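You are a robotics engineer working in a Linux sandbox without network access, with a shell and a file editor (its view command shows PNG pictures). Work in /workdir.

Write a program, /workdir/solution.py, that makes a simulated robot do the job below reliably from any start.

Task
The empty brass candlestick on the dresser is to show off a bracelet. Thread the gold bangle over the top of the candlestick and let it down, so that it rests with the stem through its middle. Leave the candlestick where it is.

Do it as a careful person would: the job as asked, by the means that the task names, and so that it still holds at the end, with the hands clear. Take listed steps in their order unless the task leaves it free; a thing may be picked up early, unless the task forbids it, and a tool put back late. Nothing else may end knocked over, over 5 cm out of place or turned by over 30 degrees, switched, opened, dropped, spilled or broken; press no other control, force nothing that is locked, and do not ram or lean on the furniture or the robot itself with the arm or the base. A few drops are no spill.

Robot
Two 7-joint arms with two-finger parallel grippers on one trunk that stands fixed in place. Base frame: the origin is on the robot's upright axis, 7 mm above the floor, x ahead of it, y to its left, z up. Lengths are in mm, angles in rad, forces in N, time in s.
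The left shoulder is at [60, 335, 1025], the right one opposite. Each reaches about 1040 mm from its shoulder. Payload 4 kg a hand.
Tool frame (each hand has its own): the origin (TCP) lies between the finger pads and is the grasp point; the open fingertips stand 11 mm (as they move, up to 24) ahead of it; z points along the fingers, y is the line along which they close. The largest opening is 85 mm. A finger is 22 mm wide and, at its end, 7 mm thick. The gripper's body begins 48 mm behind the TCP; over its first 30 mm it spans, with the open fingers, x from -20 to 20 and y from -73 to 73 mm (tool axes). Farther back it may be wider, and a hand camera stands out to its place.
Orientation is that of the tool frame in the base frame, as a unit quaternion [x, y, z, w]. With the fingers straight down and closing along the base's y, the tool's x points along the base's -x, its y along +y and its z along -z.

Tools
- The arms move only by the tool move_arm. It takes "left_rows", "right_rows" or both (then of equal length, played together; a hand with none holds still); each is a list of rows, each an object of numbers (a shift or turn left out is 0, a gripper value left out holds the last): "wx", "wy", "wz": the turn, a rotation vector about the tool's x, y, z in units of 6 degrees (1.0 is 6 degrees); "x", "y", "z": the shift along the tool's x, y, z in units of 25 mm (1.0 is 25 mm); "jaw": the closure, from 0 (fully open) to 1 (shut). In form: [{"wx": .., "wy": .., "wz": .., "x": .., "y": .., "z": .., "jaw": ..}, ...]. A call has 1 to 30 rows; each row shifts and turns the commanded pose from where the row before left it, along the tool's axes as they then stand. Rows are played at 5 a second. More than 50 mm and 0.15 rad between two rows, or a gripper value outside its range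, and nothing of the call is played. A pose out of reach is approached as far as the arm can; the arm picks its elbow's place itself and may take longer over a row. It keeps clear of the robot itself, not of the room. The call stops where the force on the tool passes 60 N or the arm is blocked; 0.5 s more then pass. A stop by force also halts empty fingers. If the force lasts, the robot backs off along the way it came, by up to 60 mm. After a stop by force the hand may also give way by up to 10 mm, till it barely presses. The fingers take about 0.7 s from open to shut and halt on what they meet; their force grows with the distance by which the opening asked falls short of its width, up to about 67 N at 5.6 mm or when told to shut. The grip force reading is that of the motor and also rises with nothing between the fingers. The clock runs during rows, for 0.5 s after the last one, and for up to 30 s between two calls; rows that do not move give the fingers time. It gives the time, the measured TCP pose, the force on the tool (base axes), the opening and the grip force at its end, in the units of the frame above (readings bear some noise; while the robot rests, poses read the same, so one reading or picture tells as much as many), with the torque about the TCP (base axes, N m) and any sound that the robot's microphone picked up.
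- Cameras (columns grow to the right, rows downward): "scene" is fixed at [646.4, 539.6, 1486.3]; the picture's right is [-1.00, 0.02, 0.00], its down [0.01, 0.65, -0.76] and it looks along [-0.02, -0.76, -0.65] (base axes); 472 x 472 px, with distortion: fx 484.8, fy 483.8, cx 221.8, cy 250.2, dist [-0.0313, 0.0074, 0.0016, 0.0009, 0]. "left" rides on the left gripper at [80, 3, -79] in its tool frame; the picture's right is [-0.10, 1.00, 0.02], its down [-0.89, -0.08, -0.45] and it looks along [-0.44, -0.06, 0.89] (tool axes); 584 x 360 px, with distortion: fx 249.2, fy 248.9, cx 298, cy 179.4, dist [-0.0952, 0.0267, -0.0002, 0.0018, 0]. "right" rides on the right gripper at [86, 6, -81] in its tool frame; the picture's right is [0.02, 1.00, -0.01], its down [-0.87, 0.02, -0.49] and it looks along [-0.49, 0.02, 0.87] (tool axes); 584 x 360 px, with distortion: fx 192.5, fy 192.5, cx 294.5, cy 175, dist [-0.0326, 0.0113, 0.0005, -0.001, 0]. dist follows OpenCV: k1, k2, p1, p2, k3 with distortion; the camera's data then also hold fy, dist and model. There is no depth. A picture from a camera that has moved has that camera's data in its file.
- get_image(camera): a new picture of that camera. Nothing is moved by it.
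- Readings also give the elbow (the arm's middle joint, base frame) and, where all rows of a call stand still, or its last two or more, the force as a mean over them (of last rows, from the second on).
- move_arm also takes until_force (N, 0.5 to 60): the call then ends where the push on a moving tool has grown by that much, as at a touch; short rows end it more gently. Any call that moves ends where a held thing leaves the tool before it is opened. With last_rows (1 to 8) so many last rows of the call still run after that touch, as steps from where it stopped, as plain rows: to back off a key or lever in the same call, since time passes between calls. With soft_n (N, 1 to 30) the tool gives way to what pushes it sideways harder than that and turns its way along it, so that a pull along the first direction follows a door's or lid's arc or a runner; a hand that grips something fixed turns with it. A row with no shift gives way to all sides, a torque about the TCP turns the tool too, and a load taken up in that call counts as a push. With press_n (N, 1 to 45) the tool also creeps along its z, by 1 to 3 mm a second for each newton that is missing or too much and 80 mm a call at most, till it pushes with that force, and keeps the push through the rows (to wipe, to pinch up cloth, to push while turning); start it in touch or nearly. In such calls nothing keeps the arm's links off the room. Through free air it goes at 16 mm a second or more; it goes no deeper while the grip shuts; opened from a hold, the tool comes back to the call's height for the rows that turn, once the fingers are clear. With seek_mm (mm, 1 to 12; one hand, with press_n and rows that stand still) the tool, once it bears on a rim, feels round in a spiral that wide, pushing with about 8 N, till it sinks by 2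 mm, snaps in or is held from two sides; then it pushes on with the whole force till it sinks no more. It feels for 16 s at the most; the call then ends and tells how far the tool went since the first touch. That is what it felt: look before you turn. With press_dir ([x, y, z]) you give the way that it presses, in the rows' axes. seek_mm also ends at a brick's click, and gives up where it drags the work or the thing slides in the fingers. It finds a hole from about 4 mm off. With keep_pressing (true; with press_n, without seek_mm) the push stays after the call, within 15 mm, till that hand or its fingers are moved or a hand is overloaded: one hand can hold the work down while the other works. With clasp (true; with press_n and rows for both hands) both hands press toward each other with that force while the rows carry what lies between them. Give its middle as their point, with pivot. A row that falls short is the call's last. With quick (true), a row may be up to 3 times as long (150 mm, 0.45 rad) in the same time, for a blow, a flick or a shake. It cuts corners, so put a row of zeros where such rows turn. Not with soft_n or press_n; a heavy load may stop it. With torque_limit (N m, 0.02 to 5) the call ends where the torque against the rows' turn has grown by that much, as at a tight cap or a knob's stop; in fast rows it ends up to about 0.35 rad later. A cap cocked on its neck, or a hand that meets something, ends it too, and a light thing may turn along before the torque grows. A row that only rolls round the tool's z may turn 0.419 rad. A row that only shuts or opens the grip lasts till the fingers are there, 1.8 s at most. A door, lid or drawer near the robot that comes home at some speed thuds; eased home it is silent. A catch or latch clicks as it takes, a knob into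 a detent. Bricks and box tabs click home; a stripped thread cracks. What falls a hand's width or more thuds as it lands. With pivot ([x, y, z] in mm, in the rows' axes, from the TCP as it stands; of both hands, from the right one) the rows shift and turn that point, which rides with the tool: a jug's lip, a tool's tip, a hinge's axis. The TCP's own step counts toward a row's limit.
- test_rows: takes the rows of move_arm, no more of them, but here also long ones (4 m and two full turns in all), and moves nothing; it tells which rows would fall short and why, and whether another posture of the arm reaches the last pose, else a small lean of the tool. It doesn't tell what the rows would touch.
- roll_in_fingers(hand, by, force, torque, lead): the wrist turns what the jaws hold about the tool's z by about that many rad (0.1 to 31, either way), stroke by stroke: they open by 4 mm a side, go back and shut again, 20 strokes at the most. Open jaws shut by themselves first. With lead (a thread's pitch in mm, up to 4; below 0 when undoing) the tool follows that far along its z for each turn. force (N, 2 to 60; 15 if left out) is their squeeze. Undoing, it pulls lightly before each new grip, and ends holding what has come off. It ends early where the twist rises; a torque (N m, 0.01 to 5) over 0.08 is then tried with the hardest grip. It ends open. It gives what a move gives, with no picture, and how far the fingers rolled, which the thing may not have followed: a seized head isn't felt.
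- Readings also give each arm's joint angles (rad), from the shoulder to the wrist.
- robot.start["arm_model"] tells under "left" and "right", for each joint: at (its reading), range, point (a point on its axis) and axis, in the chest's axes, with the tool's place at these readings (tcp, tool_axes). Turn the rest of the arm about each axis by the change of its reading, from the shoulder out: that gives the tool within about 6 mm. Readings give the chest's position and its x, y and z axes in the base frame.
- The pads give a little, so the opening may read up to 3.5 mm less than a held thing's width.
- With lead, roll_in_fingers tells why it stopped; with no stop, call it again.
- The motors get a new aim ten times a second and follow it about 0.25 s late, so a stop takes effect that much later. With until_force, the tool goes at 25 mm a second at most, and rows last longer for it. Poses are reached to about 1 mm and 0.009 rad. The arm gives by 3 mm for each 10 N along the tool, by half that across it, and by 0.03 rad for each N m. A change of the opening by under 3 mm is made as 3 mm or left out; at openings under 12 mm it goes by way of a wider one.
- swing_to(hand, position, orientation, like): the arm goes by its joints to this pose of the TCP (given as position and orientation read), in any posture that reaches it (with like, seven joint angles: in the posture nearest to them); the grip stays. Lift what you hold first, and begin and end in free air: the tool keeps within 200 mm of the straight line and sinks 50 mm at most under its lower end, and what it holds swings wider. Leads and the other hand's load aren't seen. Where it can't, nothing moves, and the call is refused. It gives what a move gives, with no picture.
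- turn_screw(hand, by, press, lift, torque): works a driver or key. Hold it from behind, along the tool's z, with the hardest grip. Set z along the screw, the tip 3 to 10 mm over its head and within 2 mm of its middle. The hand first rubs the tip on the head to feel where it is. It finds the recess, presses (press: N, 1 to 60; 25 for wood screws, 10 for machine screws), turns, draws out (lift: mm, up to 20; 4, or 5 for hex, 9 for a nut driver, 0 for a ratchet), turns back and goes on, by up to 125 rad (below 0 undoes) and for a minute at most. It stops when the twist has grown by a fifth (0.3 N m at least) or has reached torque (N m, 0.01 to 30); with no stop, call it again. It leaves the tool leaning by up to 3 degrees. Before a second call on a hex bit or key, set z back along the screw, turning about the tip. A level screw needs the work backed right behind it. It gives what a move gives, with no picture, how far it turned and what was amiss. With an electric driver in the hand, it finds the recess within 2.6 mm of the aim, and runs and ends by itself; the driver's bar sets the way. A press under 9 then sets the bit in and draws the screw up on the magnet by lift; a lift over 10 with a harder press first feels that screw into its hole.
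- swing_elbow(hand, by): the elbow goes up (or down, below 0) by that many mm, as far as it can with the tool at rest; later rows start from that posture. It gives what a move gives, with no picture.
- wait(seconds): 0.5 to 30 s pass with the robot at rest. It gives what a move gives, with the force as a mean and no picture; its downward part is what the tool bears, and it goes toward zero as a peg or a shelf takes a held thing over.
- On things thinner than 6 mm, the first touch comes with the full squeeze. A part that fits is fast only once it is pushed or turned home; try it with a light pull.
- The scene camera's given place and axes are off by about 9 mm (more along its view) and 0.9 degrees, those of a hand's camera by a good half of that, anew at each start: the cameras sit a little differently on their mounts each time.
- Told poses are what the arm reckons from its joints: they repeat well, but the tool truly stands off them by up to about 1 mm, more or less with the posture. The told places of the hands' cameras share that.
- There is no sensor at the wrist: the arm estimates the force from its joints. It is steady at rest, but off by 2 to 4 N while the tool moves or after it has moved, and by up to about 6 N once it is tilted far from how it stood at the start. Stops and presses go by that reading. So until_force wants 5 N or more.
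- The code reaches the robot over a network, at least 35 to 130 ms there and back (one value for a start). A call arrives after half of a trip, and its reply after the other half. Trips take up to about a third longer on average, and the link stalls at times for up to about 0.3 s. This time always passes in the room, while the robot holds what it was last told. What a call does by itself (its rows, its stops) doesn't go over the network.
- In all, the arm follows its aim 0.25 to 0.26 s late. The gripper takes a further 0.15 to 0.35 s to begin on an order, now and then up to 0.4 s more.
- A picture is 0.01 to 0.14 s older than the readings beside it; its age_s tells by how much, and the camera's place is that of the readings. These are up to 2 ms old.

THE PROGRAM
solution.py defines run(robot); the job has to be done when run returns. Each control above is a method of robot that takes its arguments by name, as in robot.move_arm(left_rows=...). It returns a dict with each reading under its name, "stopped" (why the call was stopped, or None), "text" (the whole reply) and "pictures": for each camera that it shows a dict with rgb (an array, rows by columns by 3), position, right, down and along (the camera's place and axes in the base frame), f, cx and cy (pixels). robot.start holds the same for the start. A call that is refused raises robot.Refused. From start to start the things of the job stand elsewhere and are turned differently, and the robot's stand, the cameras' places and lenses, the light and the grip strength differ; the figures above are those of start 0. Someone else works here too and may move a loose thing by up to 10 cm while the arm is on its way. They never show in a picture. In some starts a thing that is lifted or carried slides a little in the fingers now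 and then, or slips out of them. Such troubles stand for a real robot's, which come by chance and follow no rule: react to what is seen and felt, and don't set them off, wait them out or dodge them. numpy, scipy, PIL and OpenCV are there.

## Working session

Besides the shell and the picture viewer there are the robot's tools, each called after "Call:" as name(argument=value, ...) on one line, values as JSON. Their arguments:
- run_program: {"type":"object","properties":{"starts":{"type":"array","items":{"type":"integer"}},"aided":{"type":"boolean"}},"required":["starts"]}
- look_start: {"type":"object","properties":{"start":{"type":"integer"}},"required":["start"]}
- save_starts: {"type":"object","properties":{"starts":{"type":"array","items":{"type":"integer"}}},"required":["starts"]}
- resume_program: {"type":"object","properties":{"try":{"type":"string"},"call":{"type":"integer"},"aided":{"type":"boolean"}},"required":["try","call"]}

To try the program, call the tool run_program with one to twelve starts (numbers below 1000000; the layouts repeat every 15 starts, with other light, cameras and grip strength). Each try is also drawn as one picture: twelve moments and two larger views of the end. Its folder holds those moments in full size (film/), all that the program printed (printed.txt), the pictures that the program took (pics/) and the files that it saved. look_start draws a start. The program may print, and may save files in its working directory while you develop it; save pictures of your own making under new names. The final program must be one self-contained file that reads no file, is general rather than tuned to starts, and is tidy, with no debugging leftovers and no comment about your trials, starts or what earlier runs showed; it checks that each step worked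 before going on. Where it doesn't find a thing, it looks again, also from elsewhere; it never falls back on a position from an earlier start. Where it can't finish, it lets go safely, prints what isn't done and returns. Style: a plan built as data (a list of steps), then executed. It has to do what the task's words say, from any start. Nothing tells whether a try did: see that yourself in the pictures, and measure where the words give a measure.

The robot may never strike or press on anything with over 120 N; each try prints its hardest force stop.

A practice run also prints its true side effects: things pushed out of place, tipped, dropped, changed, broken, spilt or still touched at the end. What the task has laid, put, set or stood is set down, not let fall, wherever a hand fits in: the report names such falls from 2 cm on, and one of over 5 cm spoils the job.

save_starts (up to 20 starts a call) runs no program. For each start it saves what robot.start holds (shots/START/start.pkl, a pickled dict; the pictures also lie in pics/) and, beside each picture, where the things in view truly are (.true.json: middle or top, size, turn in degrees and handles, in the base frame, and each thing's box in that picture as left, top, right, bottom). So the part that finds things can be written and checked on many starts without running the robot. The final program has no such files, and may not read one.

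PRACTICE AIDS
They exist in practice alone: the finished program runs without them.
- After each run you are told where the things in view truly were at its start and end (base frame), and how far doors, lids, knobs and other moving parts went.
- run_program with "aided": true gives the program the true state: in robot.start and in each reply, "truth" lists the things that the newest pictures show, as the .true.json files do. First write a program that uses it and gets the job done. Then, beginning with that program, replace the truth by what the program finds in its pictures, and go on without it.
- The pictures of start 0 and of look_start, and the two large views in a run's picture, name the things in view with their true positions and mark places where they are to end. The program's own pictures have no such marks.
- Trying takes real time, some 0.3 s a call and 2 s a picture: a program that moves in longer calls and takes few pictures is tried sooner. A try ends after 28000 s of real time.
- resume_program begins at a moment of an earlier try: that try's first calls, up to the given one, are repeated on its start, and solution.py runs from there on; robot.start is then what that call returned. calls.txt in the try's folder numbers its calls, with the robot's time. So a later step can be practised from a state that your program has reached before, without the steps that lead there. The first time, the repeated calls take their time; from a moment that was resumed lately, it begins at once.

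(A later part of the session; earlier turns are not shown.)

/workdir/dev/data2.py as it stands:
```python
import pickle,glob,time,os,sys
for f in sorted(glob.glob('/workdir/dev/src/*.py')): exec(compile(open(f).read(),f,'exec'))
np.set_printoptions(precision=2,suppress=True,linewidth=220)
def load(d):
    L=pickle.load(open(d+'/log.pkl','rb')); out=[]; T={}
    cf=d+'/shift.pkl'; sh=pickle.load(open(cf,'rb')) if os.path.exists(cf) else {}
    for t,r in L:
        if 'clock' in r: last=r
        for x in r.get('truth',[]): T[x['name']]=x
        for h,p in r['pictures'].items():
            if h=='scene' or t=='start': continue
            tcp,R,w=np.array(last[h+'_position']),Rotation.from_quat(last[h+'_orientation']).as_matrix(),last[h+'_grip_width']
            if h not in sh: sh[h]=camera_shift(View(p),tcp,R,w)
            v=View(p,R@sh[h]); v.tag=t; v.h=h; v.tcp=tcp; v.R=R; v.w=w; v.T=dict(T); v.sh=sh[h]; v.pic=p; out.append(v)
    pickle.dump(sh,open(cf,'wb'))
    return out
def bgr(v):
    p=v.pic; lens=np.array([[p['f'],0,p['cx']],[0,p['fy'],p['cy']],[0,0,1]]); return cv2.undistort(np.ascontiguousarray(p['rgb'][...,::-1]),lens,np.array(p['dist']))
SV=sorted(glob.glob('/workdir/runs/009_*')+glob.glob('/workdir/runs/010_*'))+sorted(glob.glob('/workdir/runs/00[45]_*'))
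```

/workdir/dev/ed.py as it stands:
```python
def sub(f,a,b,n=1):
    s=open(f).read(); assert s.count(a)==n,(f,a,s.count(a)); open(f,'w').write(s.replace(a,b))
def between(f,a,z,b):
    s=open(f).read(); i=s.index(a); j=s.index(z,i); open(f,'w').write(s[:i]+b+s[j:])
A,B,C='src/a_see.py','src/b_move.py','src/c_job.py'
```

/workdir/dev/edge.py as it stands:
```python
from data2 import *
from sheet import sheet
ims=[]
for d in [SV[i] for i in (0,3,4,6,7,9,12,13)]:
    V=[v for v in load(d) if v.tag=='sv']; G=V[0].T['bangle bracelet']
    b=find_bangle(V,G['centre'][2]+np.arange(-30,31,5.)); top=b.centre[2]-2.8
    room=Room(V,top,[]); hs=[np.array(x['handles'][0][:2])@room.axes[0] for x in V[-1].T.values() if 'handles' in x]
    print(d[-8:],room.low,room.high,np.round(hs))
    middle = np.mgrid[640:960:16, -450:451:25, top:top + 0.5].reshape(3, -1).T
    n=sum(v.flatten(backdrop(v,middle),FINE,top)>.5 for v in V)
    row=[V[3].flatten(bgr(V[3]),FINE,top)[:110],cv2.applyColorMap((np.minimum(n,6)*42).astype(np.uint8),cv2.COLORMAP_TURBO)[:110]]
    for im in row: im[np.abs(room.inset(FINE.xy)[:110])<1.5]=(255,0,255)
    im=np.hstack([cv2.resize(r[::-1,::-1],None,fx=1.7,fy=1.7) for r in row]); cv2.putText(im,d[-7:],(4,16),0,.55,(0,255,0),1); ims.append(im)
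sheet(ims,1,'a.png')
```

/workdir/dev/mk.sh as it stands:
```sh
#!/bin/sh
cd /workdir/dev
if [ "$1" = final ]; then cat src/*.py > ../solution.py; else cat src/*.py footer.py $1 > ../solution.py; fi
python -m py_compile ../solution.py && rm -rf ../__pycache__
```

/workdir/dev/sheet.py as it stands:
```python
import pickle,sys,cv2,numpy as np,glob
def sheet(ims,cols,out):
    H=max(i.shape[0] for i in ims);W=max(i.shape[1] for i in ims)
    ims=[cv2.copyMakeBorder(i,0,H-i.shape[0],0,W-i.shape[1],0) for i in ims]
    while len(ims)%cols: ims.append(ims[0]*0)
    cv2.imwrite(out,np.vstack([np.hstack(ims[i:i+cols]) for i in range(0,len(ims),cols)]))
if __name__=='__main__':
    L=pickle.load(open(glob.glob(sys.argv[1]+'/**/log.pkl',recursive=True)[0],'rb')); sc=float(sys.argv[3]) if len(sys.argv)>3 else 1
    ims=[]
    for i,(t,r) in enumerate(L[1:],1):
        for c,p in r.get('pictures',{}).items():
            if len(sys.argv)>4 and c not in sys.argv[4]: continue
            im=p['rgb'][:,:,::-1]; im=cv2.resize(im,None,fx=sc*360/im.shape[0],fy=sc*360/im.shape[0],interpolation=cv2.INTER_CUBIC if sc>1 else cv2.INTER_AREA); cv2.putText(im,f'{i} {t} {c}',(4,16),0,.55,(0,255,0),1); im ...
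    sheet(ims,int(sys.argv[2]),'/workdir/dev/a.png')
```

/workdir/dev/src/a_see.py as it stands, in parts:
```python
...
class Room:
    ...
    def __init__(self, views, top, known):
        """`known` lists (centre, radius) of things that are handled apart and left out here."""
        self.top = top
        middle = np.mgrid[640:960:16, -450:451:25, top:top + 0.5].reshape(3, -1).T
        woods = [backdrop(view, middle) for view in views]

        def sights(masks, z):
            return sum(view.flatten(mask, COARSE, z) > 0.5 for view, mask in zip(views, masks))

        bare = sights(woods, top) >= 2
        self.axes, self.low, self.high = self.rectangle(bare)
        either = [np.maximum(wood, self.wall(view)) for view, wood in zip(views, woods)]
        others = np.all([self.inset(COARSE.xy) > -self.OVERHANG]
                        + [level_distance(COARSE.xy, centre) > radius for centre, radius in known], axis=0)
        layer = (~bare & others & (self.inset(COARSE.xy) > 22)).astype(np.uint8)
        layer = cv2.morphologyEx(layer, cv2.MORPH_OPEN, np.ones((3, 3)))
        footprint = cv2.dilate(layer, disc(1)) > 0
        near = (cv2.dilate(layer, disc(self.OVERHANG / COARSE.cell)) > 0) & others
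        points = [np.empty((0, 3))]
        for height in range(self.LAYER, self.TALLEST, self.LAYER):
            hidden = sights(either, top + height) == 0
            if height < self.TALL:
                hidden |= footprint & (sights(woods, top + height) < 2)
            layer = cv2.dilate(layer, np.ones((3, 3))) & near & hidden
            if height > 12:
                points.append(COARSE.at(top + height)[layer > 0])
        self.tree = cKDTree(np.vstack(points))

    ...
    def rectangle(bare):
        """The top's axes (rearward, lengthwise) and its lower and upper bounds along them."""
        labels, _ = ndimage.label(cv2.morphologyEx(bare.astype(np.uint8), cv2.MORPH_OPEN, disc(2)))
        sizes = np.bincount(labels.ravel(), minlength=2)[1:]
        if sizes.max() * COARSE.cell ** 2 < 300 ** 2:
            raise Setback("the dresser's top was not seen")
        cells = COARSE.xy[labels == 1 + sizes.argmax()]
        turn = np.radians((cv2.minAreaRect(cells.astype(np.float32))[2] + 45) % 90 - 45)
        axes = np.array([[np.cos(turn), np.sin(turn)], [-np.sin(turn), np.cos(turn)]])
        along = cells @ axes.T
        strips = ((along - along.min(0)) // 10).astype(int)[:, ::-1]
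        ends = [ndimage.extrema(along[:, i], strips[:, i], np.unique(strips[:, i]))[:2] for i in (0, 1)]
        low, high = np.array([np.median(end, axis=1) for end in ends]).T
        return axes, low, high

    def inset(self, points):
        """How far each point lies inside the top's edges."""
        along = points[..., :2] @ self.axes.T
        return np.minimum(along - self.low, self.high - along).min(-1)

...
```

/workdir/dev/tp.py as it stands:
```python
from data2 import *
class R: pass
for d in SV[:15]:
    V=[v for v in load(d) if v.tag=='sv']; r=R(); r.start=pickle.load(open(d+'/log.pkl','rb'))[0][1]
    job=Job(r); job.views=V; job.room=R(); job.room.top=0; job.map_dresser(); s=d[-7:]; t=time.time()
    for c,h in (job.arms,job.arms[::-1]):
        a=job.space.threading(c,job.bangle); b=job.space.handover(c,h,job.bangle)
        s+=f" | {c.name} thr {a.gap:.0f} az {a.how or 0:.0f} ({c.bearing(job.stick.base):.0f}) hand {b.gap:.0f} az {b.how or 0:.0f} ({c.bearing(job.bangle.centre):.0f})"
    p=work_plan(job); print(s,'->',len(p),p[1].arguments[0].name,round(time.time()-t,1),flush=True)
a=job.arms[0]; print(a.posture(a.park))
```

View /workdir/dev/a.png

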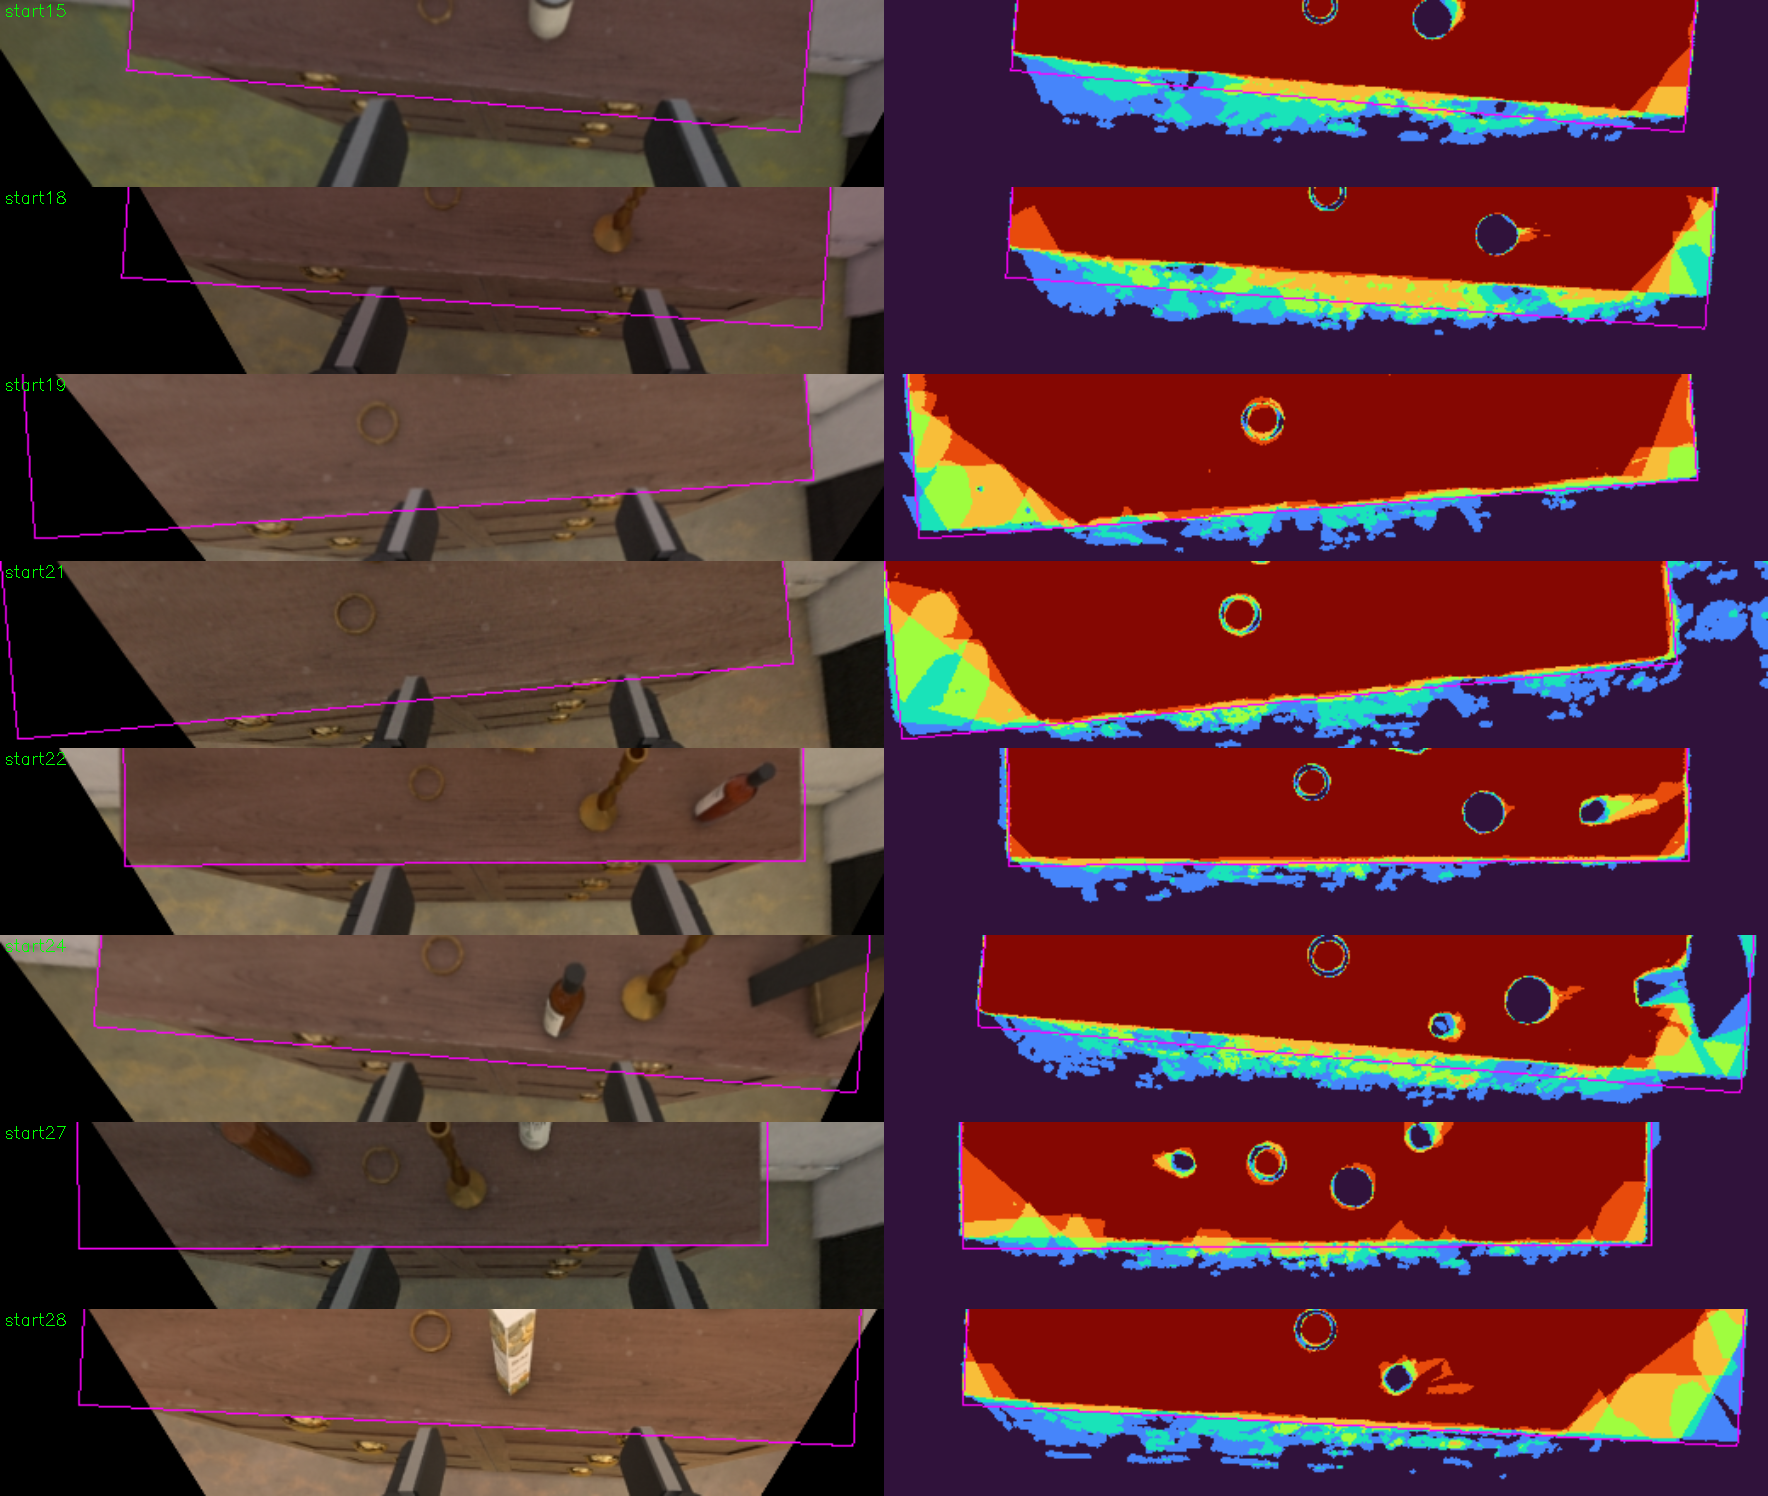

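```bash
cd /workdir/dev && python - <<'E'
from ed import *
sub(A,"""        bare = sights(woods, top) >= 2
        self.axes, self.low, self.high = self.rectangle(bare)
""","""        count = sights(woods, top)
        bare = count >= 2
        self.axes, self.low, self.high = self.rectangle(bare)
        self.low[0] = self.rectangle(count > 0.4 * len(views))[1][0]    # the drawers pass for the top in a few views
""")
between(A,"        ends = [ndimage.extrema","    def inset(",'''        (front, rear), (right, left) = (ndimage.extrema(along[:, i], strips[:, i], np.unique(strips[:, i]))[:2]
                                        for i in (0, 1))
        return axes, np.r_[np.median(front), np.percentile(right, 20)], np.r_[np.median(rear), np.percentile(left, 80)]

''')
E
python edge.py; python tp.py; ./mk.sh
```

```text
_start15 [ 621.08 -583.32] [1030.18  612.29] []
_start18 [ 619.24 -632.53] [1047.44  607.72] []
_start19 [ 545.31 -700.88] [1021.84  681.11] []
_start21 [ 536.18 -684.72] [1008.39  706.28] []
_start22 [ 576.04 -647.54] [986.69 554.81] []
_start24 [ 578.95 -691.09] [1044.75  665.53] []
_start27 [ 560.   -580.09] [982.76 640.58] []
_start28 [ 577.17 -701.99] [1053.47  671.59] []
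start15 | left thr 40 az -23 (-23) hand 19 az -20 (-25) | right thr 50 az 23 (23) hand 18 az 21 (26) -> 10 left 1.4
start16 | left thr -14 az -46 (-18) hand 40 az -24 (-24) | right thr 3 az 46 (22) hand 41 az 31 (31) -> 10 right 0.7
start17 | left thr 102 az -19 (-19) hand 15 az -45 (-15) | right thr 102 az 28 (28) hand 24 az 46 (36) -> 10 right 2.1
start18 | left thr 102 az -46 (-46) hand 27 az -56 (-26) | right thr 102 az 3 (3) hand 52 az 25 (25) -> 10 right 1.1
start19 | left thr -inf az -103 (-33) hand 34 az -20 (-20) | right thr 16 az -12 (8) hand 55 az 36 (36) -> 10 right 0.8
start20 | left thr 26 az 34 (-30) hand 15 az -35 (-15) | right thr 29 az 36 (22) hand 8 az 7 (37) -> 10 right 1.1
start21 | left thr 102 az -17 (-17) hand 29 az -17 (-17) | right thr 102 az 31 (31) hand 51 az 38 (38) -> 10 left 0.8
start22 | left thr 87 az -46 (-46) hand 26 az -46 (-26) | right thr 92 az 5 (5) hand 54 az 29 (29) -> 10 right 1.9
start23 | left thr 33 az -37 (-25) hand 55 az -58 (-13) | right thr 30 az 21 (17) hand 48 az 39 (39) -> 10 right 1.1
start24 | left thr 28 az -21 (-49) hand 55 az -27 (-27) | right thr 50 az -3 (-3) hand 44 az 26 (26) -> 10 right 1.3
start25 | left thr 97 az -28 (-28) hand 55 az -26 (-26) | right thr 100 az 12 (12) hand 55 az 26 (26) -> 10 right 0.4
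start26 | left thr 74 az -20 (-20) hand 55 az -23 (-23) | right thr 66 az 20 (20) hand 55 az 30 (30) -> 10 right 0.4
start27 | left thr 99 az -33 (-33) hand 23 az -10 (-20) | right thr 65 az 26 (26) hand 12 az -0 (35) -> 10 left 2.2
start28 | left thr -inf az -106 (-36) hand 38 az -25 (-25) | right thr 66 az 3 (3) hand 29 az 8 (28) -> 10 right 1.8
start29 | left thr 34 az -39 (-39) hand 55 az -23 (-23) | right thr 28 az -27 (3) hand 55 az 33 (33) -> 10 left 0.7
[-0.68  0.31 -1.02  0.84  0.3   1.76  0.02]
```

Call:
run_program(starts=[5,6,20,13,14,10,18,16,17,27,19,15], aided=true)

```text
start 5: the program ran to its end; ended at 184 s after 101 calls; force stops 0; side effects: none; picture: runs/013_start5/film.png
truly, at the start (base frame, mm): bangle bracelet middle [718.0, 149.0, 861.0], turned 3.0 degrees; candlestick middle [732.0, -63.0, 960.0], turned 22.0 degrees; hand cream box middle [623.0, 24.0, 948.0], turned -6.0 degrees
truly, at the end (base frame, mm): bangle bracelet middle [730.0, -64.0, 872.0], turned 34.0 degrees; candlestick middle [732.0, -63.0, 960.0], turned 22.0 degrees; syrup bottle middle [689.0, 373.0, 966.0], turned -37.0 degrees
truly, parts that move: top left far dresser drawer slides from 0 (shut) to 367 (open) mm: 0 at the start, 0 to 0 on the way, 0 at the end
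Done: the bangle rests round the candlestick's stem.

start 6: the program ran to its end; ended at 122 s after 61 calls; force stops 0; side effects: none; picture: runs/013_start6/film.png
truly, at the start (base frame, mm): bangle bracelet middle [671.0, 145.0, 827.0], turned 6.0 degrees; candlestick middle [801.0, 111.0, 927.0], turned -22.0 degrees
truly, at the end (base frame, mm): bangle bracelet middle [799.0, 112.0, 838.0], turned 3.0 degrees; candlestick middle [801.0, 111.0, 927.0], turned -22.0 degrees
truly, parts that move: top left far dresser drawer slides from 0 (shut) to 356 (open) mm: 0 at the start, 0 to 0 on the way, 0 at the end; top right far dresser drawer slides from 0 (shut) to 356 (open) mm: 0 at the start, 0 to 0 on the way, 0 at the end
Done: the bangle rests round the candlestick's stem.

start 20: the program ran to its end; ended at 308 s after 173 calls; force stops 0; side effects: none; picture: runs/013_start20/film.png
truly, at the start (base frame, mm): bangle bracelet middle [718.0, 149.0, 861.0], turned 3.0 degrees; candlestick middle [732.0, -63.0, 960.0], turned 22.0 degrees; hand cream box middle [623.0, 25.0, 948.0], turned -6.0 degrees
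truly, at the end (base frame, mm): bangle bracelet middle [730.0, -62.0, 872.0], turned 37.0 degrees; candlestick middle [731.0, -63.0, 960.0], turned 22.0 degrees; syrup bottle middle [689.0, 373.0, 966.0], turned -37.0 degrees
truly, parts that move: top left far dresser drawer slides from 0 (shut) to 367 (open) mm: 0 at the start, 0 to 0 on the way, 0 at the end; top right far dresser drawer slides from 0 (shut) to 367 (open) mm: 0 at the start, 0 to 0 on the way, 0 at the end
Setback: could not reach for the bangle: the bangle is no longer where it was seen.
Done: the bangle rests round the candlestick's stem.

start 13: the program ran to its end; ended at 123 s after 61 calls; force stops 0; side effects: none; picture: runs/013_start13/film.png
truly, at the start (base frame, mm): bangle bracelet middle [727.0, 17.0, 861.0], turned -3.0 degrees; candlestick middle [896.0, -281.0, 961.0], turned 86.0 degrees
truly, at the end (base frame, mm): bangle bracelet middle [892.0, -281.0, 871.0], turned -2.0 degrees; candlestick middle [896.0, -281.0, 961.0], turned 86.0 degrees; hand cream box middle [641.0, -128.0, 945.0], turned -55.0 degrees
truly, parts that move: top left far dresser drawer slides from 0 (shut) to 366 (open) mm: 0 at the start, 0 to 0 on the way, 0 at the end; top right far dresser drawer slides from 0 (shut) to 366 (open) mm: 0 at the start, 0 to 0 on the way, 0 at the end
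Done: the bangle rests round the candlestick's stem.

start 14: the program ran to its end; ended at 117 s after 61 calls; force stops 0; side effects: none; picture: runs/013_start14/film.png
truly, at the start (base frame, mm): bangle bracelet middle [673.0, 73.0, 870.0], turned -2.0 degrees; candlestick middle [822.0, -289.0, 972.0], turned -13.0 degrees
truly, at the end (base frame, mm): bangle bracelet middle [822.0, -288.0, 880.0], turned -12.0 degrees; candlestick middle [822.0, -289.0, 972.0], turned -13.0 degrees
truly, parts that move: top left far dresser drawer slides from 0 (shut) to 368 (open) mm: 0 at the start, 0 to 0 on the way, 0 at the end; top right far dresser drawer slides from 0 (shut) to 368 (open) mm: 0 at the start, 0 to 0 on the way, 0 at the end
Done: the bangle rests round the candlestick's stem.

start 10: the program ran to its end; ended at 119 s after 61 calls; force stops 0; side effects: none; picture: runs/013_start10/film.png
truly, at the start (base frame, mm): bangle bracelet middle [746.0, -5.0, 860.0], turned -6.0 degrees; candlestick middle [948.0, -144.0, 958.0], turned -99.0 degrees
truly, at the end (base frame, mm): bangle bracelet middle [946.0, -145.0, 870.0], turned -18.0 degrees; candlestick middle [948.0, -144.0, 958.0], turned -99.0 degrees
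truly, parts that move: top left far dresser drawer slides from 0 (shut) to 367 (open) mm: 0 at the start, 0 to 0 on the way, 0 at the end; top right far dresser drawer slides from 0 (shut) to 367 (open) mm: 0 at the start, 0 to 0 on the way, 0 at the end
Done: the bangle rests round the candlestick's stem.

start 18: the program ran to its end; ended at 287 s after 156 calls; force stops 0; side effects: none; picture: runs/013_start18/film.png
truly, at the start (base frame, mm): bangle bracelet middle [757.0, -7.0, 764.0], turned -4.0 degrees; candlestick middle [684.0, -304.0, 851.0], turned 51.0 degrees
truly, at the end (base frame, mm): bangle bracelet middle [684.0, -303.0, 773.0], turned -27.0 degrees; candlestick middle [684.0, -304.0, 851.0], turned 51.0 degrees
truly, parts that move: top left far dresser drawer slides from 0 (shut) to 328 (open) mm: 0 at the start, 0 to 0 on the way, 0 at the end; top right far dresser drawer slides from 0 (shut) to 328 (open) mm: 0 at the start, 0 to 0 on the way, 0 at the end
Setback: could not bring it over the cup: the bangle has slipped out of the right hand.
Setback: could not bring it over the cup: the bangle has slipped out of the right hand.
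Done: the bangle rests round the candlestick's stem.

start 16: the program ran to its end; ended at 124 s after 61 calls; force stops 0; side effects: none; picture: runs/013_start16/film.png
truly, at the start (base frame, mm): bangle bracelet middle [708.0, 51.0, 828.0], turned 1.0 degrees; candlestick middle [965.0, 37.0, 922.0], turned 140.0 degrees
truly, at the end (base frame, mm): bangle bracelet middle [965.0, 36.0, 838.0], turned 17.0 degrees; candlestick middle [965.0, 36.0, 922.0], turned 140.0 degrees
truly, parts that move: top left far dresser drawer slides from 0 (shut) to 353 (open) mm: 0 at the start, 0 to 0 on the way, 0 at the end; top right far dresser drawer slides from 0 (shut) to 353 (open) mm: 0 at the start, 0 to 0 on the way, 0 at the end
Done: the bangle rests round the candlestick's stem.

start 17: the program ran to its end; ended at 318 s after 172 calls; force stops 0; side effects: none; picture: runs/013_start17/film.png
truly, at the start (base frame, mm): bangle bracelet middle [733.0, 154.0, 757.0], turned 4.0 degrees; candlestick middle [812.0, 70.0, 844.0], turned 97.0 degrees
truly, at the end (base frame, mm): bangle bracelet middle [813.0, 69.0, 766.0], turned -3.0 degrees; candlestick middle [813.0, 70.0, 844.0], turned 97.0 degrees
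truly, parts that move: top left far dresser drawer slides from 0 (shut) to 323 (open) mm: 0 at the start, 0 to 0 on the way, 0 at the end; top right far dresser drawer slides from 0 (shut) to 323 (open) mm: 0 at the start, 0 to 0 on the way, 0 at the end
Setback: could not reach for the bangle: the bangle is no longer where it was seen.
Setback: could not lay it where there is room: the bangle has slipped out of the left hand.
Setback: could not lay it where there is room: the bangle has slipped out of the left hand.
Done: the bangle rests round the candlestick's stem.

start 27: the program ran to its end; ended at 365 s after 187 calls; force stops 0; side effects: none; picture: runs/013_start27/film.png
truly, at the start (base frame, mm): bangle bracelet middle [691.0, 103.0, 753.0], turned 0.0 degrees; candlestick middle [650.0, -47.0, 844.0], turned -128.0 degrees; olive oil bottle middle [737.0, -167.0, 840.0], turned -114.0 degrees
truly, at the end (base frame, mm): bangle bracelet middle [649.0, -47.0, 762.0], turned -3.0 degrees; candlestick middle [650.0, -46.0, 844.0], turned -128.0 degrees
truly, parts that move: top left far dresser drawer slides from 0 (shut) to 323 (open) mm: 0 at the start, 0 to 0 on the way, 0 at the end; top right far dresser drawer slides from 0 (shut) to 323 (open) mm: 0 at the start, 0 to 0 on the way, 0 at the end
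Setback: could not reach for the bangle: the bangle is no longer where it was seen.
Setback: could not hand it over: the fingers halted at 50.4 mm, which is not the bangle's width.
Setback: could not withdraw the left hand: the bangle has slipped out of the left hand.
Done: the bangle rests round the candlestick's stem.

start 19: the program ran to its end; ended at 122 s after 61 calls; force stops 0; side effects: none; picture: runs/013_start19/film.png
truly, at the start (base frame, mm): bangle bracelet middle [683.0, 109.0, 859.0], turned 5.0 degrees; candlestick middle [907.0, -224.0, 960.0], turned 28.0 degrees
truly, at the end (base frame, mm): bangle bracelet middle [906.0, -224.0, 869.0], turned -43.0 degrees; candlestick middle [907.0, -224.0, 960.0], turned 28.0 degrees
truly, parts that move: top left far dresser drawer slides from 0 (shut) to 364 (open) mm: 0 at the start, 0 to 0 on the way, 0 at the end; top right far dresser drawer slides from 0 (shut) to 364 (open) mm: 0 at the start, 0 to 0 on the way, 0 at the end
Done: the bangle rests round the candlestick's stem.

start 15: the program ran to its end; ended at 123 s after 62 calls; force stops 0; side effects: none; picture: runs/013_start15/film.png
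truly, at the start (base frame, mm): bangle bracelet middle [757.0, 7.0, 736.0], turned -6.0 degrees; candlestick middle [850.0, 5.0, 820.0], turned -95.0 degrees
truly, at the end (base frame, mm): bangle bracelet middle [850.0, 5.0, 744.0], turned -11.0 degrees; candlestick middle [851.0, 4.0, 820.0], turned -95.0 degrees
truly, parts that move: top left far dresser drawer slides from 0 (shut) to 317 (open) mm: 0 at the start, 0 to 0 on the way, 0 at the end; top right far dresser drawer slides from 0 (shut) to 317 (open) mm: 0 at the start, 0 to 0 on the way, 0 at the end; middle left far dresser drawer slides from 0 (shut) to 317 (open) mm: 0 at the start, 0 to 0 on the way, 0 at the end
Done: the bangle rests round the candlestick's stem.
```

```bash
cd /workdir/dev && cat > show.sh <<'E'
#!/bin/sh
grep -v -e "^    swin" -e "^unwind" /workdir/runs/$1/out.txt | awk '/^look from the front/{skip=1} /^(reach|look for)/{skip=0} !skip' | sed -e 's/np.float64(\([0-9]*\.[0-9]\)[0-9]*)/\1/g' -e 's/array//g' -e 's/stopped in row \([0-9]*\).*changed by.*/TOUCH \1/' -e 's/\(Bangle\|Candlestick\|centre=\|base=\)//g' | cut -c1-${2:-200}
E
chmod +x show.sh; ./show.sh 013_start27 | grep -v "=>" | head -120
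```

```text
reach for the bangle ['right', 79.6, 25.0, -1.0]
    move r 57.6 [520.3, -350.0, 1299.6] F [1.7, 0.7, -0.3] w 26.0 [-0.7  0.3 -1.   0.8  0.3  1.8  0. ] [ 149. -409. 1428.]  
    move r 62.3 [718.3, 73.6, 905.2] F [1.1, -0.2, 0.3] w 26.0 [ 0.2  1.2 -1.   0.5  0.6  1.3  0.8] [ 448. -248. 1167.]  
    move r 64.2 [719.2, 97.2, 820.6] F [0.8, -0.6, 1.5] w 26.0 [ 0.2  1.3 -1.   0.6  0.6  1.1  0.8] [ 457. -237. 1128.]  
    move r 69.7 [721.0, 97.5, 775.8] F [1.0, -0.5, 2.3] w 26.0 [ 0.2  1.4 -1.   0.6  0.7  1.1  0.8] [ 464. -238. 1100.] TOUCH 22
    move r 70.5 [721.1, 99.3, 778.6] F [1.5, -1.1, -0.1] w 26.0 [ 0.3  1.4 -1.   0.5  0.7  1.1  0.8] [ 463. -233. 1099.]  
withdraw the left hand ['left']
withdraw the right hand ['right']
    move r 73.0 [718.8, 72.3, 904.6] F [0.9, 0.4, 0.4] w 26.0 [ 0.2  1.2 -1.   0.5  0.6  1.3  0.8] [ 447. -248. 1169.]  
    move r 77.9 [520.4, -351.6, 1299.9] F [2.2, 0.4, 0.6] w 26.0 [-0.7  0.3 -0.9  0.8  0.3  1.7  0.1] [ 148. -409. 1429.]  
    move r 79.7 [521.2, -351.4, 1299.5] F [1.1, 1.1, 0.2] w 85.1 [-0.7  0.3 -1.   0.8  0.3  1.8  0. ] [ 151. -413. 1427.]  
reach for the bangle ['right', 38.2, 60.0, -1.0]
    move r 126.5 [520.2, -349.9, 1299.8] F [0.3, -0.4, 0.1] w 26.0 [-0.7  0.3 -1.   0.8  0.3  1.8  0. ] [ 149. -411. 1428.]  
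    move r 131.9 [720.8, 148.6, 898.3] F [3.9, -1.2, 0.0] w 26.0 [ 0.9  0.9  0.5  1.5  0.7 -0.4 -0.9] [ 288.  -74. 1269.]  
    move r 134.6 [734.7, 159.8, 815.0] F [4.1, 0.2, 0.0] w 26.0 [ 0.9  1.1  0.5  1.4  0.5 -0.5 -0.9] [ 309.  -38. 1197.]  
    move r 139.9 [735.1, 160.5, 771.2] F [4.0, -0.8, 2.4] w 26.0 [ 0.9  1.2  0.5  1.4  0.4 -0.6 -0.8] [ 314.  -22. 1158.] TOUCH 22
    move r 140.7 [734.7, 159.8, 773.9] F [4.4, -0.3, -0.6] w 26.0 [ 0.9  1.2  0.5  1.4  0.4 -0.5 -0.8] [ 315.  -25. 1164.]  
pinch the bangle ['right']
    move r 142.4 [735.2, 162.4, 771.6] F [4.7, -1.0, 0.9] w 26.0 [ 0.9  1.2  0.5  1.4  0.4 -0.6 -0.8] [ 317.  -26. 1161.]  
    move r 143.8 [735.1, 162.3, 771.5] F [4.7, -1.1, 0.9] w 5.3 [ 0.9  1.2  0.5  1.4  0.4 -0.6 -0.8] [ 317.  -26. 1160.]  
lay it where there is room ['right', '']
    move r 146.3 [747.3, 70.6, 790.7] F [4.0, 0.3, -0.3] w 5.3 [ 1.1  1.3  0.8  1.5 -0.  -0.3 -0.9] [ 245.   28. 1147.]  
    move r 148.8 [748.4, 69.6, 776.0] F [3.4, 0.3, 2.5] w 5.3 [ 1.1  1.3  0.8  1.5 -0.1 -0.3 -0.9] [ 248.   30. 1135.] TOUCH 9
    move r 150.1 [747.9, 69.4, 776.2] F [3.0, 0.2, 1.0] w 26.0 [ 1.1  1.3  0.8  1.5 -0.1 -0.3 -0.9] [ 248.   30. 1136.]  
withdraw the left hand ['left']
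withdraw the right hand ['right']
    move r 151.3 [747.2, 69.4, 814.1] F [3.8, -0.5, -0.3] w 26.0 [ 1.1  1.2  0.8  1.5 -0.  -0.2 -0.9] [ 244.   19. 1171.]  
    move r 156.6 [521.3, -350.8, 1301.1] F [0.3, 0.3, 0.4] w 26.0 [ 0.1  0.2  0.3  0.9 -0.2  1.8  0.3] [ 148. -329. 1436.]  
    move r 158.5 [521.4, -350.5, 1300.6] F [0.7, 0.2, 0.1] w 85.1 [ 0.1  0.2  0.3  0.9 -0.2  1.8  0.3] [ 147. -329. 1436.]  
reach for the bangle ['left', -73.0, 25.0, 1.0]
    move l 205.2 [520.3, 349.7, 1300.2] F [-0.2, 0.0, -2.3] w 26.5 [-0.7  0.3 -1.   0.8  0.3  1.8  0. ] [ 153.  416. 1426.]  
    move l 209.4 [777.2, 129.9, 896.2] F [0.4, 1.1, -2.4] w 26.5 [-0.1  1.2 -1.   0.6  0.6  1.3  0.9] [ 451.  382. 1172.]  
    move l 211.3 [780.8, 107.7, 812.5] F [0.7, 0.3, -1.7] w 26.5 [-0.1  1.3 -1.   0.7  0.6  1.1  0.9] [ 465.  377. 1129.]  
    move l 216.0 [780.1, 108.8, 776.3] F [1.0, 1.6, -1.3] w 26.5 [-0.1  1.4 -1.   0.7  0.6  1.1  0.9] [ 469.  378. 1110.] TOUCH 19
    move l 216.8 [780.4, 108.8, 779.9] F [1.5, 1.1, -1.1] w 26.5 [-0.1  1.4 -1.   0.7  0.6  1.1  0.9] [ 468.  379. 1114.]  
bring the carrier near ['right', 17.0]
    move r 218.3 [520.3, -350.0, 1299.8] F [0.0, -0.3, 0.9] w 80.5 [-0.7  0.3 -1.   0.8  0.3  1.8  0. ] [ 151. -412. 1428.]  
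    move r 224.2 [679.9, 76.6, 803.5] F [4.6, -0.4, 0.7] w 80.5 [ 0.5  1.1 -0.4  1.7  2.5  0.9 -2.6] [ 393. -159. 1216.]  
pinch the bangle ['left']
    move l 225.4 [779.8, 109.0, 776.3] F [1.9, 0.2, 0.0] w 26.5 [-0.1  1.4 -1.   0.7  0.6  1.1  0.9] [ 469.  380. 1112.]  
    move l 226.9 [779.8, 109.2, 776.6] F [1.6, 0.0, 0.0] w 5.5 [-0.1  1.4 -1.   0.7  0.6  1.1  0.9] [ 469.  380. 1113.]  
hand it over ['left', 'right']
    move r 229.0 [747.2, 94.5, 772.8] F [2.8, -0.3, 1.3] w 80.5 [ 0.5  1.2 -0.4  1.4  2.5  0.8 -2.5] [ 412. -153. 1171.]  
    move l 230.1 [779.3, 109.3, 791.5] F [1.2, 1.1, -2.0] w 6.0 [-0.1  1.4 -1.   0.7  0.6  1.1  0.9] [ 467.  380. 1121.]  
    move r 230.7 [747.5, 94.6, 773.2] F [3.2, -0.8, 1.2] w 70.8 [ 0.5  1.2 -0.4  1.4  2.5  0.8 -2.5] [ 412. -153. 1171.] stopped in row 1 (left hand): the held thing left the tool; the commanded p 
    move r 231.5 [747.7, 94.7, 774.2] F [3.4, -0.1, 2.9] w 50.4 [ 0.5  1.2 -0.4  1.4  2.5  0.8 -2.5] [ 412. -153. 1172.]  
withdraw the right hand ['right']
    move r 233.0 [748.0, 94.7, 772.7] F [3.6, -0.2, 0.2] w 80.5 [ 0.5  1.2 -0.4  1.4  2.5  0.8 -2.5] [ 413. -153. 1171.]  
    move r 234.4 [679.2, 76.2, 804.5] F [5.7, -0.1, -0.4] w 80.5 [ 0.5  1.1 -0.4  1.7  2.5  0.9 -2.6] [ 395. -162. 1217.]  
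    move r 240.9 [519.9, -351.4, 1299.8] F [-0.4, 1.2, 1.3] w 80.5 [-0.6  0.3 -0.9  0.8  0.2  1.7  0.1] [ 146. -401. 1431.]  
    move r 242.2 [520.9, -351.2, 1299.0] F [-0.5, 0.3, 1.4] w 85.1 [-0.6  0.3 -0.9  0.8  0.2  1.8  0.1] [ 148. -401. 1430.]  
withdraw the left hand ['left']
    move l 244.4 [780.5, 109.8, 788.4] F [1.9, 0.9, -1.8] w 0.0 [-0.1  1.4 -1.   0.7  0.6  1.1  0.9] [ 467.  378. 1121.]  
withdraw the left hand ['left']
    move l 245.6 [780.2, 109.7, 788.2] F [1.9, 0.8, -2.1] w 26.0 [-0.1  1.4 -1.   0.7  0.6  1.1  0.9] [ 467.  378. 1121.]  
    move l 247.5 [776.0, 128.9, 897.6] F [-0.4, 0.9, -2.1] w 26.0 [-0.1  1.2 -1.   0.6  0.6  1.3  0.9] [ 450.  382. 1175.]  
    move l 252.0 [519.6, 350.4, 1299.6] F [0.0, 0.6, -1.7] w 26.0 [-0.7  0.3 -1.   0.8  0.3  1.8  0. ] [ 149.  412. 1428.]  
    move l 253.4 [519.8, 350.6, 1299.3] F [0.3, 1.1, -1.5] w 85.1 [-0.7  0.3 -1.   0.8  0.3  1.8  0. ] [ 149.  412. 1428.]  
withdraw the right hand ['right']
reach for the bangle ['left', -77.3, 25.0, 1.0]
    move l 296.3 [520.3, 350.2, 1300.0] F [0.8, 0.0, -3.2] w 25.5 [-0.7  0.3 -1.   0.8  0.3  1.8  0. ] [ 151.  414. 1427.]  
    move l 300.4 [775.3, 135.3, 896.2] F [0.4, 0.5, -2.0] w 25.5 [-0.1  1.3 -1.1  0.5  0.6  1.4  1. ] [ 455.  380. 1162.]  
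    move l 302.3 [774.3, 112.8, 811.5] F [0.7, 0.2, -0.7] w 25.5 [-0.1  1.3 -1.   0.7  0.6  1.2  1. ] [ 465.  380. 1126.]  
    move l 306.9 [775.0, 114.5, 776.3] F [-0.5, 0.4, -0.9] w 25.5 [-0.1  1.4 -1.   0.7  0.7  1.1  1. ] [ 469.  383. 1106.] TOUCH 19
    move l 307.9 [775.0, 113.6, 779.5] F [0.4, 0.8, -2.6] w 25.5 [-0.1  1.4 -1.   0.7  0.7  1.1  1. ] [ 470.  383. 1106.]  
bring the carrier near ['right', 12.7]
    move r 309.4 [520.3, -350.2, 1299.9] F [1.0, -0.7, 1.5] w 80.5 [-0.7  0.3 -1.   0.8  0.3  1.8  0. ] [ 150. -413. 1427.]  
    move r 314.9 [672.8, 90.9, 804.2] F [3.0, -0.1, 0.1] w 80.5 [ 0.6  1.1 -0.4  1.6  2.4  1.  -2.5] [ 378. -130. 1214.]  
pinch the bangle ['left']
    move l 316.2 [774.7, 115.3, 776.2] F [0.8, 0.9, -2.1] w 25.5 [-0.1  1.4 -1.   0.7  0.7  1.1  1. ] [ 470.  381. 1106.]  
    move l 317.6 [775.6, 114.9, 776.9] F [1.9, -0.8, 1.1] w 6.0 [-0.1  1.4 -1.   0.7  0.7  1.2  1. ] [ 470.  381. 1105.]  
hand it over ['left', 'right']
    move r 319.7 [742.4, 104.6, 773.4] F [2.8, -0.8, 0.4] w 80.5 [ 0.5  1.2 -0.3  1.4  2.4  0.8 -2.4] [ 401. -129. 1166.]  
    move l 320.9 [775.1, 115.7, 790.8] F [0.6, 0.7, -2.2] w 5.5 [-0.1  1.4 -1.   0.7  0.7  1.2  1. ] [ 468.  383. 1114.]  
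    move r 322.4 [740.9, 106.2, 773.7] F [2.5, 0.3, 0.1] w 63.7 [ 0.5  1.2 -0.3  1.4  2.4  0.8 -2.4] [ 401. -128. 1167.]  
    move l 323.6 [774.6, 115.4, 791.5] F [0.9, 0.2, -1.4] w 26.0 [-0.1  1.4 -1.   0.7  0.7  1.2  1. ] [ 467.  383. 1117.]  
withdraw the helper ['left']
    move l 325.4 [777.1, 135.7, 896.3] F [-0.1, 0.9, -0.7] w 26.0 [-0.1  1.3 -1.   0.5  0.6  1.4  1. ] [ 456.  374. 1161.]  
    move l 329.6 [520.0, 352.0, 1299.4] F [0.6, 0.3, -1.8] w 26.0 [-0.7  0.3 -1.   0.8  0.3  1.8  0. ] [ 151.  418. 1426.]  
    move l 331.8 [520.2, 351.9, 1299.0] F [0.5, 0.4, -2.1] w 85.1 [-0.7  0.3 -1.   0.8  0.3  1.8  0. ] [ 152.  418. 1426.]  
bring it over the cup ['right', 26.3]
    move r 336.4 [621.9, -56.1, 1001.2] F [5.0, -0.1, -1.7] w 63.2 [-0.   0.5 -0.7  2.1  2.7  0.6 -2.5] [ 274. -347. 1387.]  
    move r 338.0 [643.4, -48.2, 964.8] F [4.0, -1.1, 0.8] w 63.2 [-0.1  0.7 -0.7  2.1  2.7  0.7 -2.5] [ 325. -352. 1351.]  
let it down the stem ['right']
    move r 340.7 [643.5, -49.4, 929.0] F [5.0, 0.0, 1.0] w 63.2 [-0.1  0.8 -0.7  2.1  2.8  0.8 -2.5] [ 356. -355. 1323.]  
    move r 344.2 [642.7, -48.4, 870.9] F [5.8, -0.8, 1.2] w 63.2 [-0.   1.  -0.7  2.1  2.9  0.9 -2.5] [ 400. -345. 1272.]  
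    move r 347.7 [643.3, -48.6, 812.4] F [4.1, -0.3, 1.2] w 63.2 [-0.   1.1 -0.6  2.1  3.   1.1 -2.5] [ 436. -342. 1214.]  
set it on the foot ['right']
    move r 349.9 [642.5, -48.6, 788.4] F [4.7, -0.8, 0.7] w 63.2 [ 0.   1.2 -0.6  2.1  3.   1.1 -2.5] [ 446. -335. 1192.]  
    move r 352.4 [644.0, -48.3, 776.8] F [4.0, -1.2, 1.2] w 63.2 [ 0.   1.2 -0.6  2.   3.1  1.1 -2.5] [ 451. -335. 1180.] TOUCH 9
let go of it ['right']
    move r 353.7 [643.3, -49.3, 776.8] F [4.3, -1.0, 1.0] w 80.0 [ 0.   1.2 -0.6  2.1  3.   1.1 -2.5] [ 451. -334. 1179.]  
    move r 356.9 [619.6, -59.4, 1002.8] F [5.0, -0.4, 0.1] w 80.0 [-0.1  0.6 -0.7  2.1  2.7  0.6 -2.5] [ 277. -359. 1384.]  
see that it lies round the stem ['right', 26.3]
    move r 358.2 [618.4, -59.9, 1000.1] F [4.6, -0.7, 1.2] w 80.0 [-0.1  0.6 -0.7  2.1  2.7  0.6 -2.5] [ 279. -360. 1383.]  
withdraw the left hand ['left']
withdraw the right hand ['right']
    move r 364.0 [519.6, -350.0, 1301.5] F [0.7, 0.3, 1.0] w 80.0 [ 0.6  0.3  1.2  0.9  2.6 -1.8 -2.7] [ 166. -270. 1428.]  
    move r 365.2 [519.6, -349.9, 1301.4] F [0.6, 0.3, 1.0] w 85.1 [ 0.6  0.3  1.2  0.9  2.6 -1.8 -2.7] [ 167. -270. 1428.]  
```

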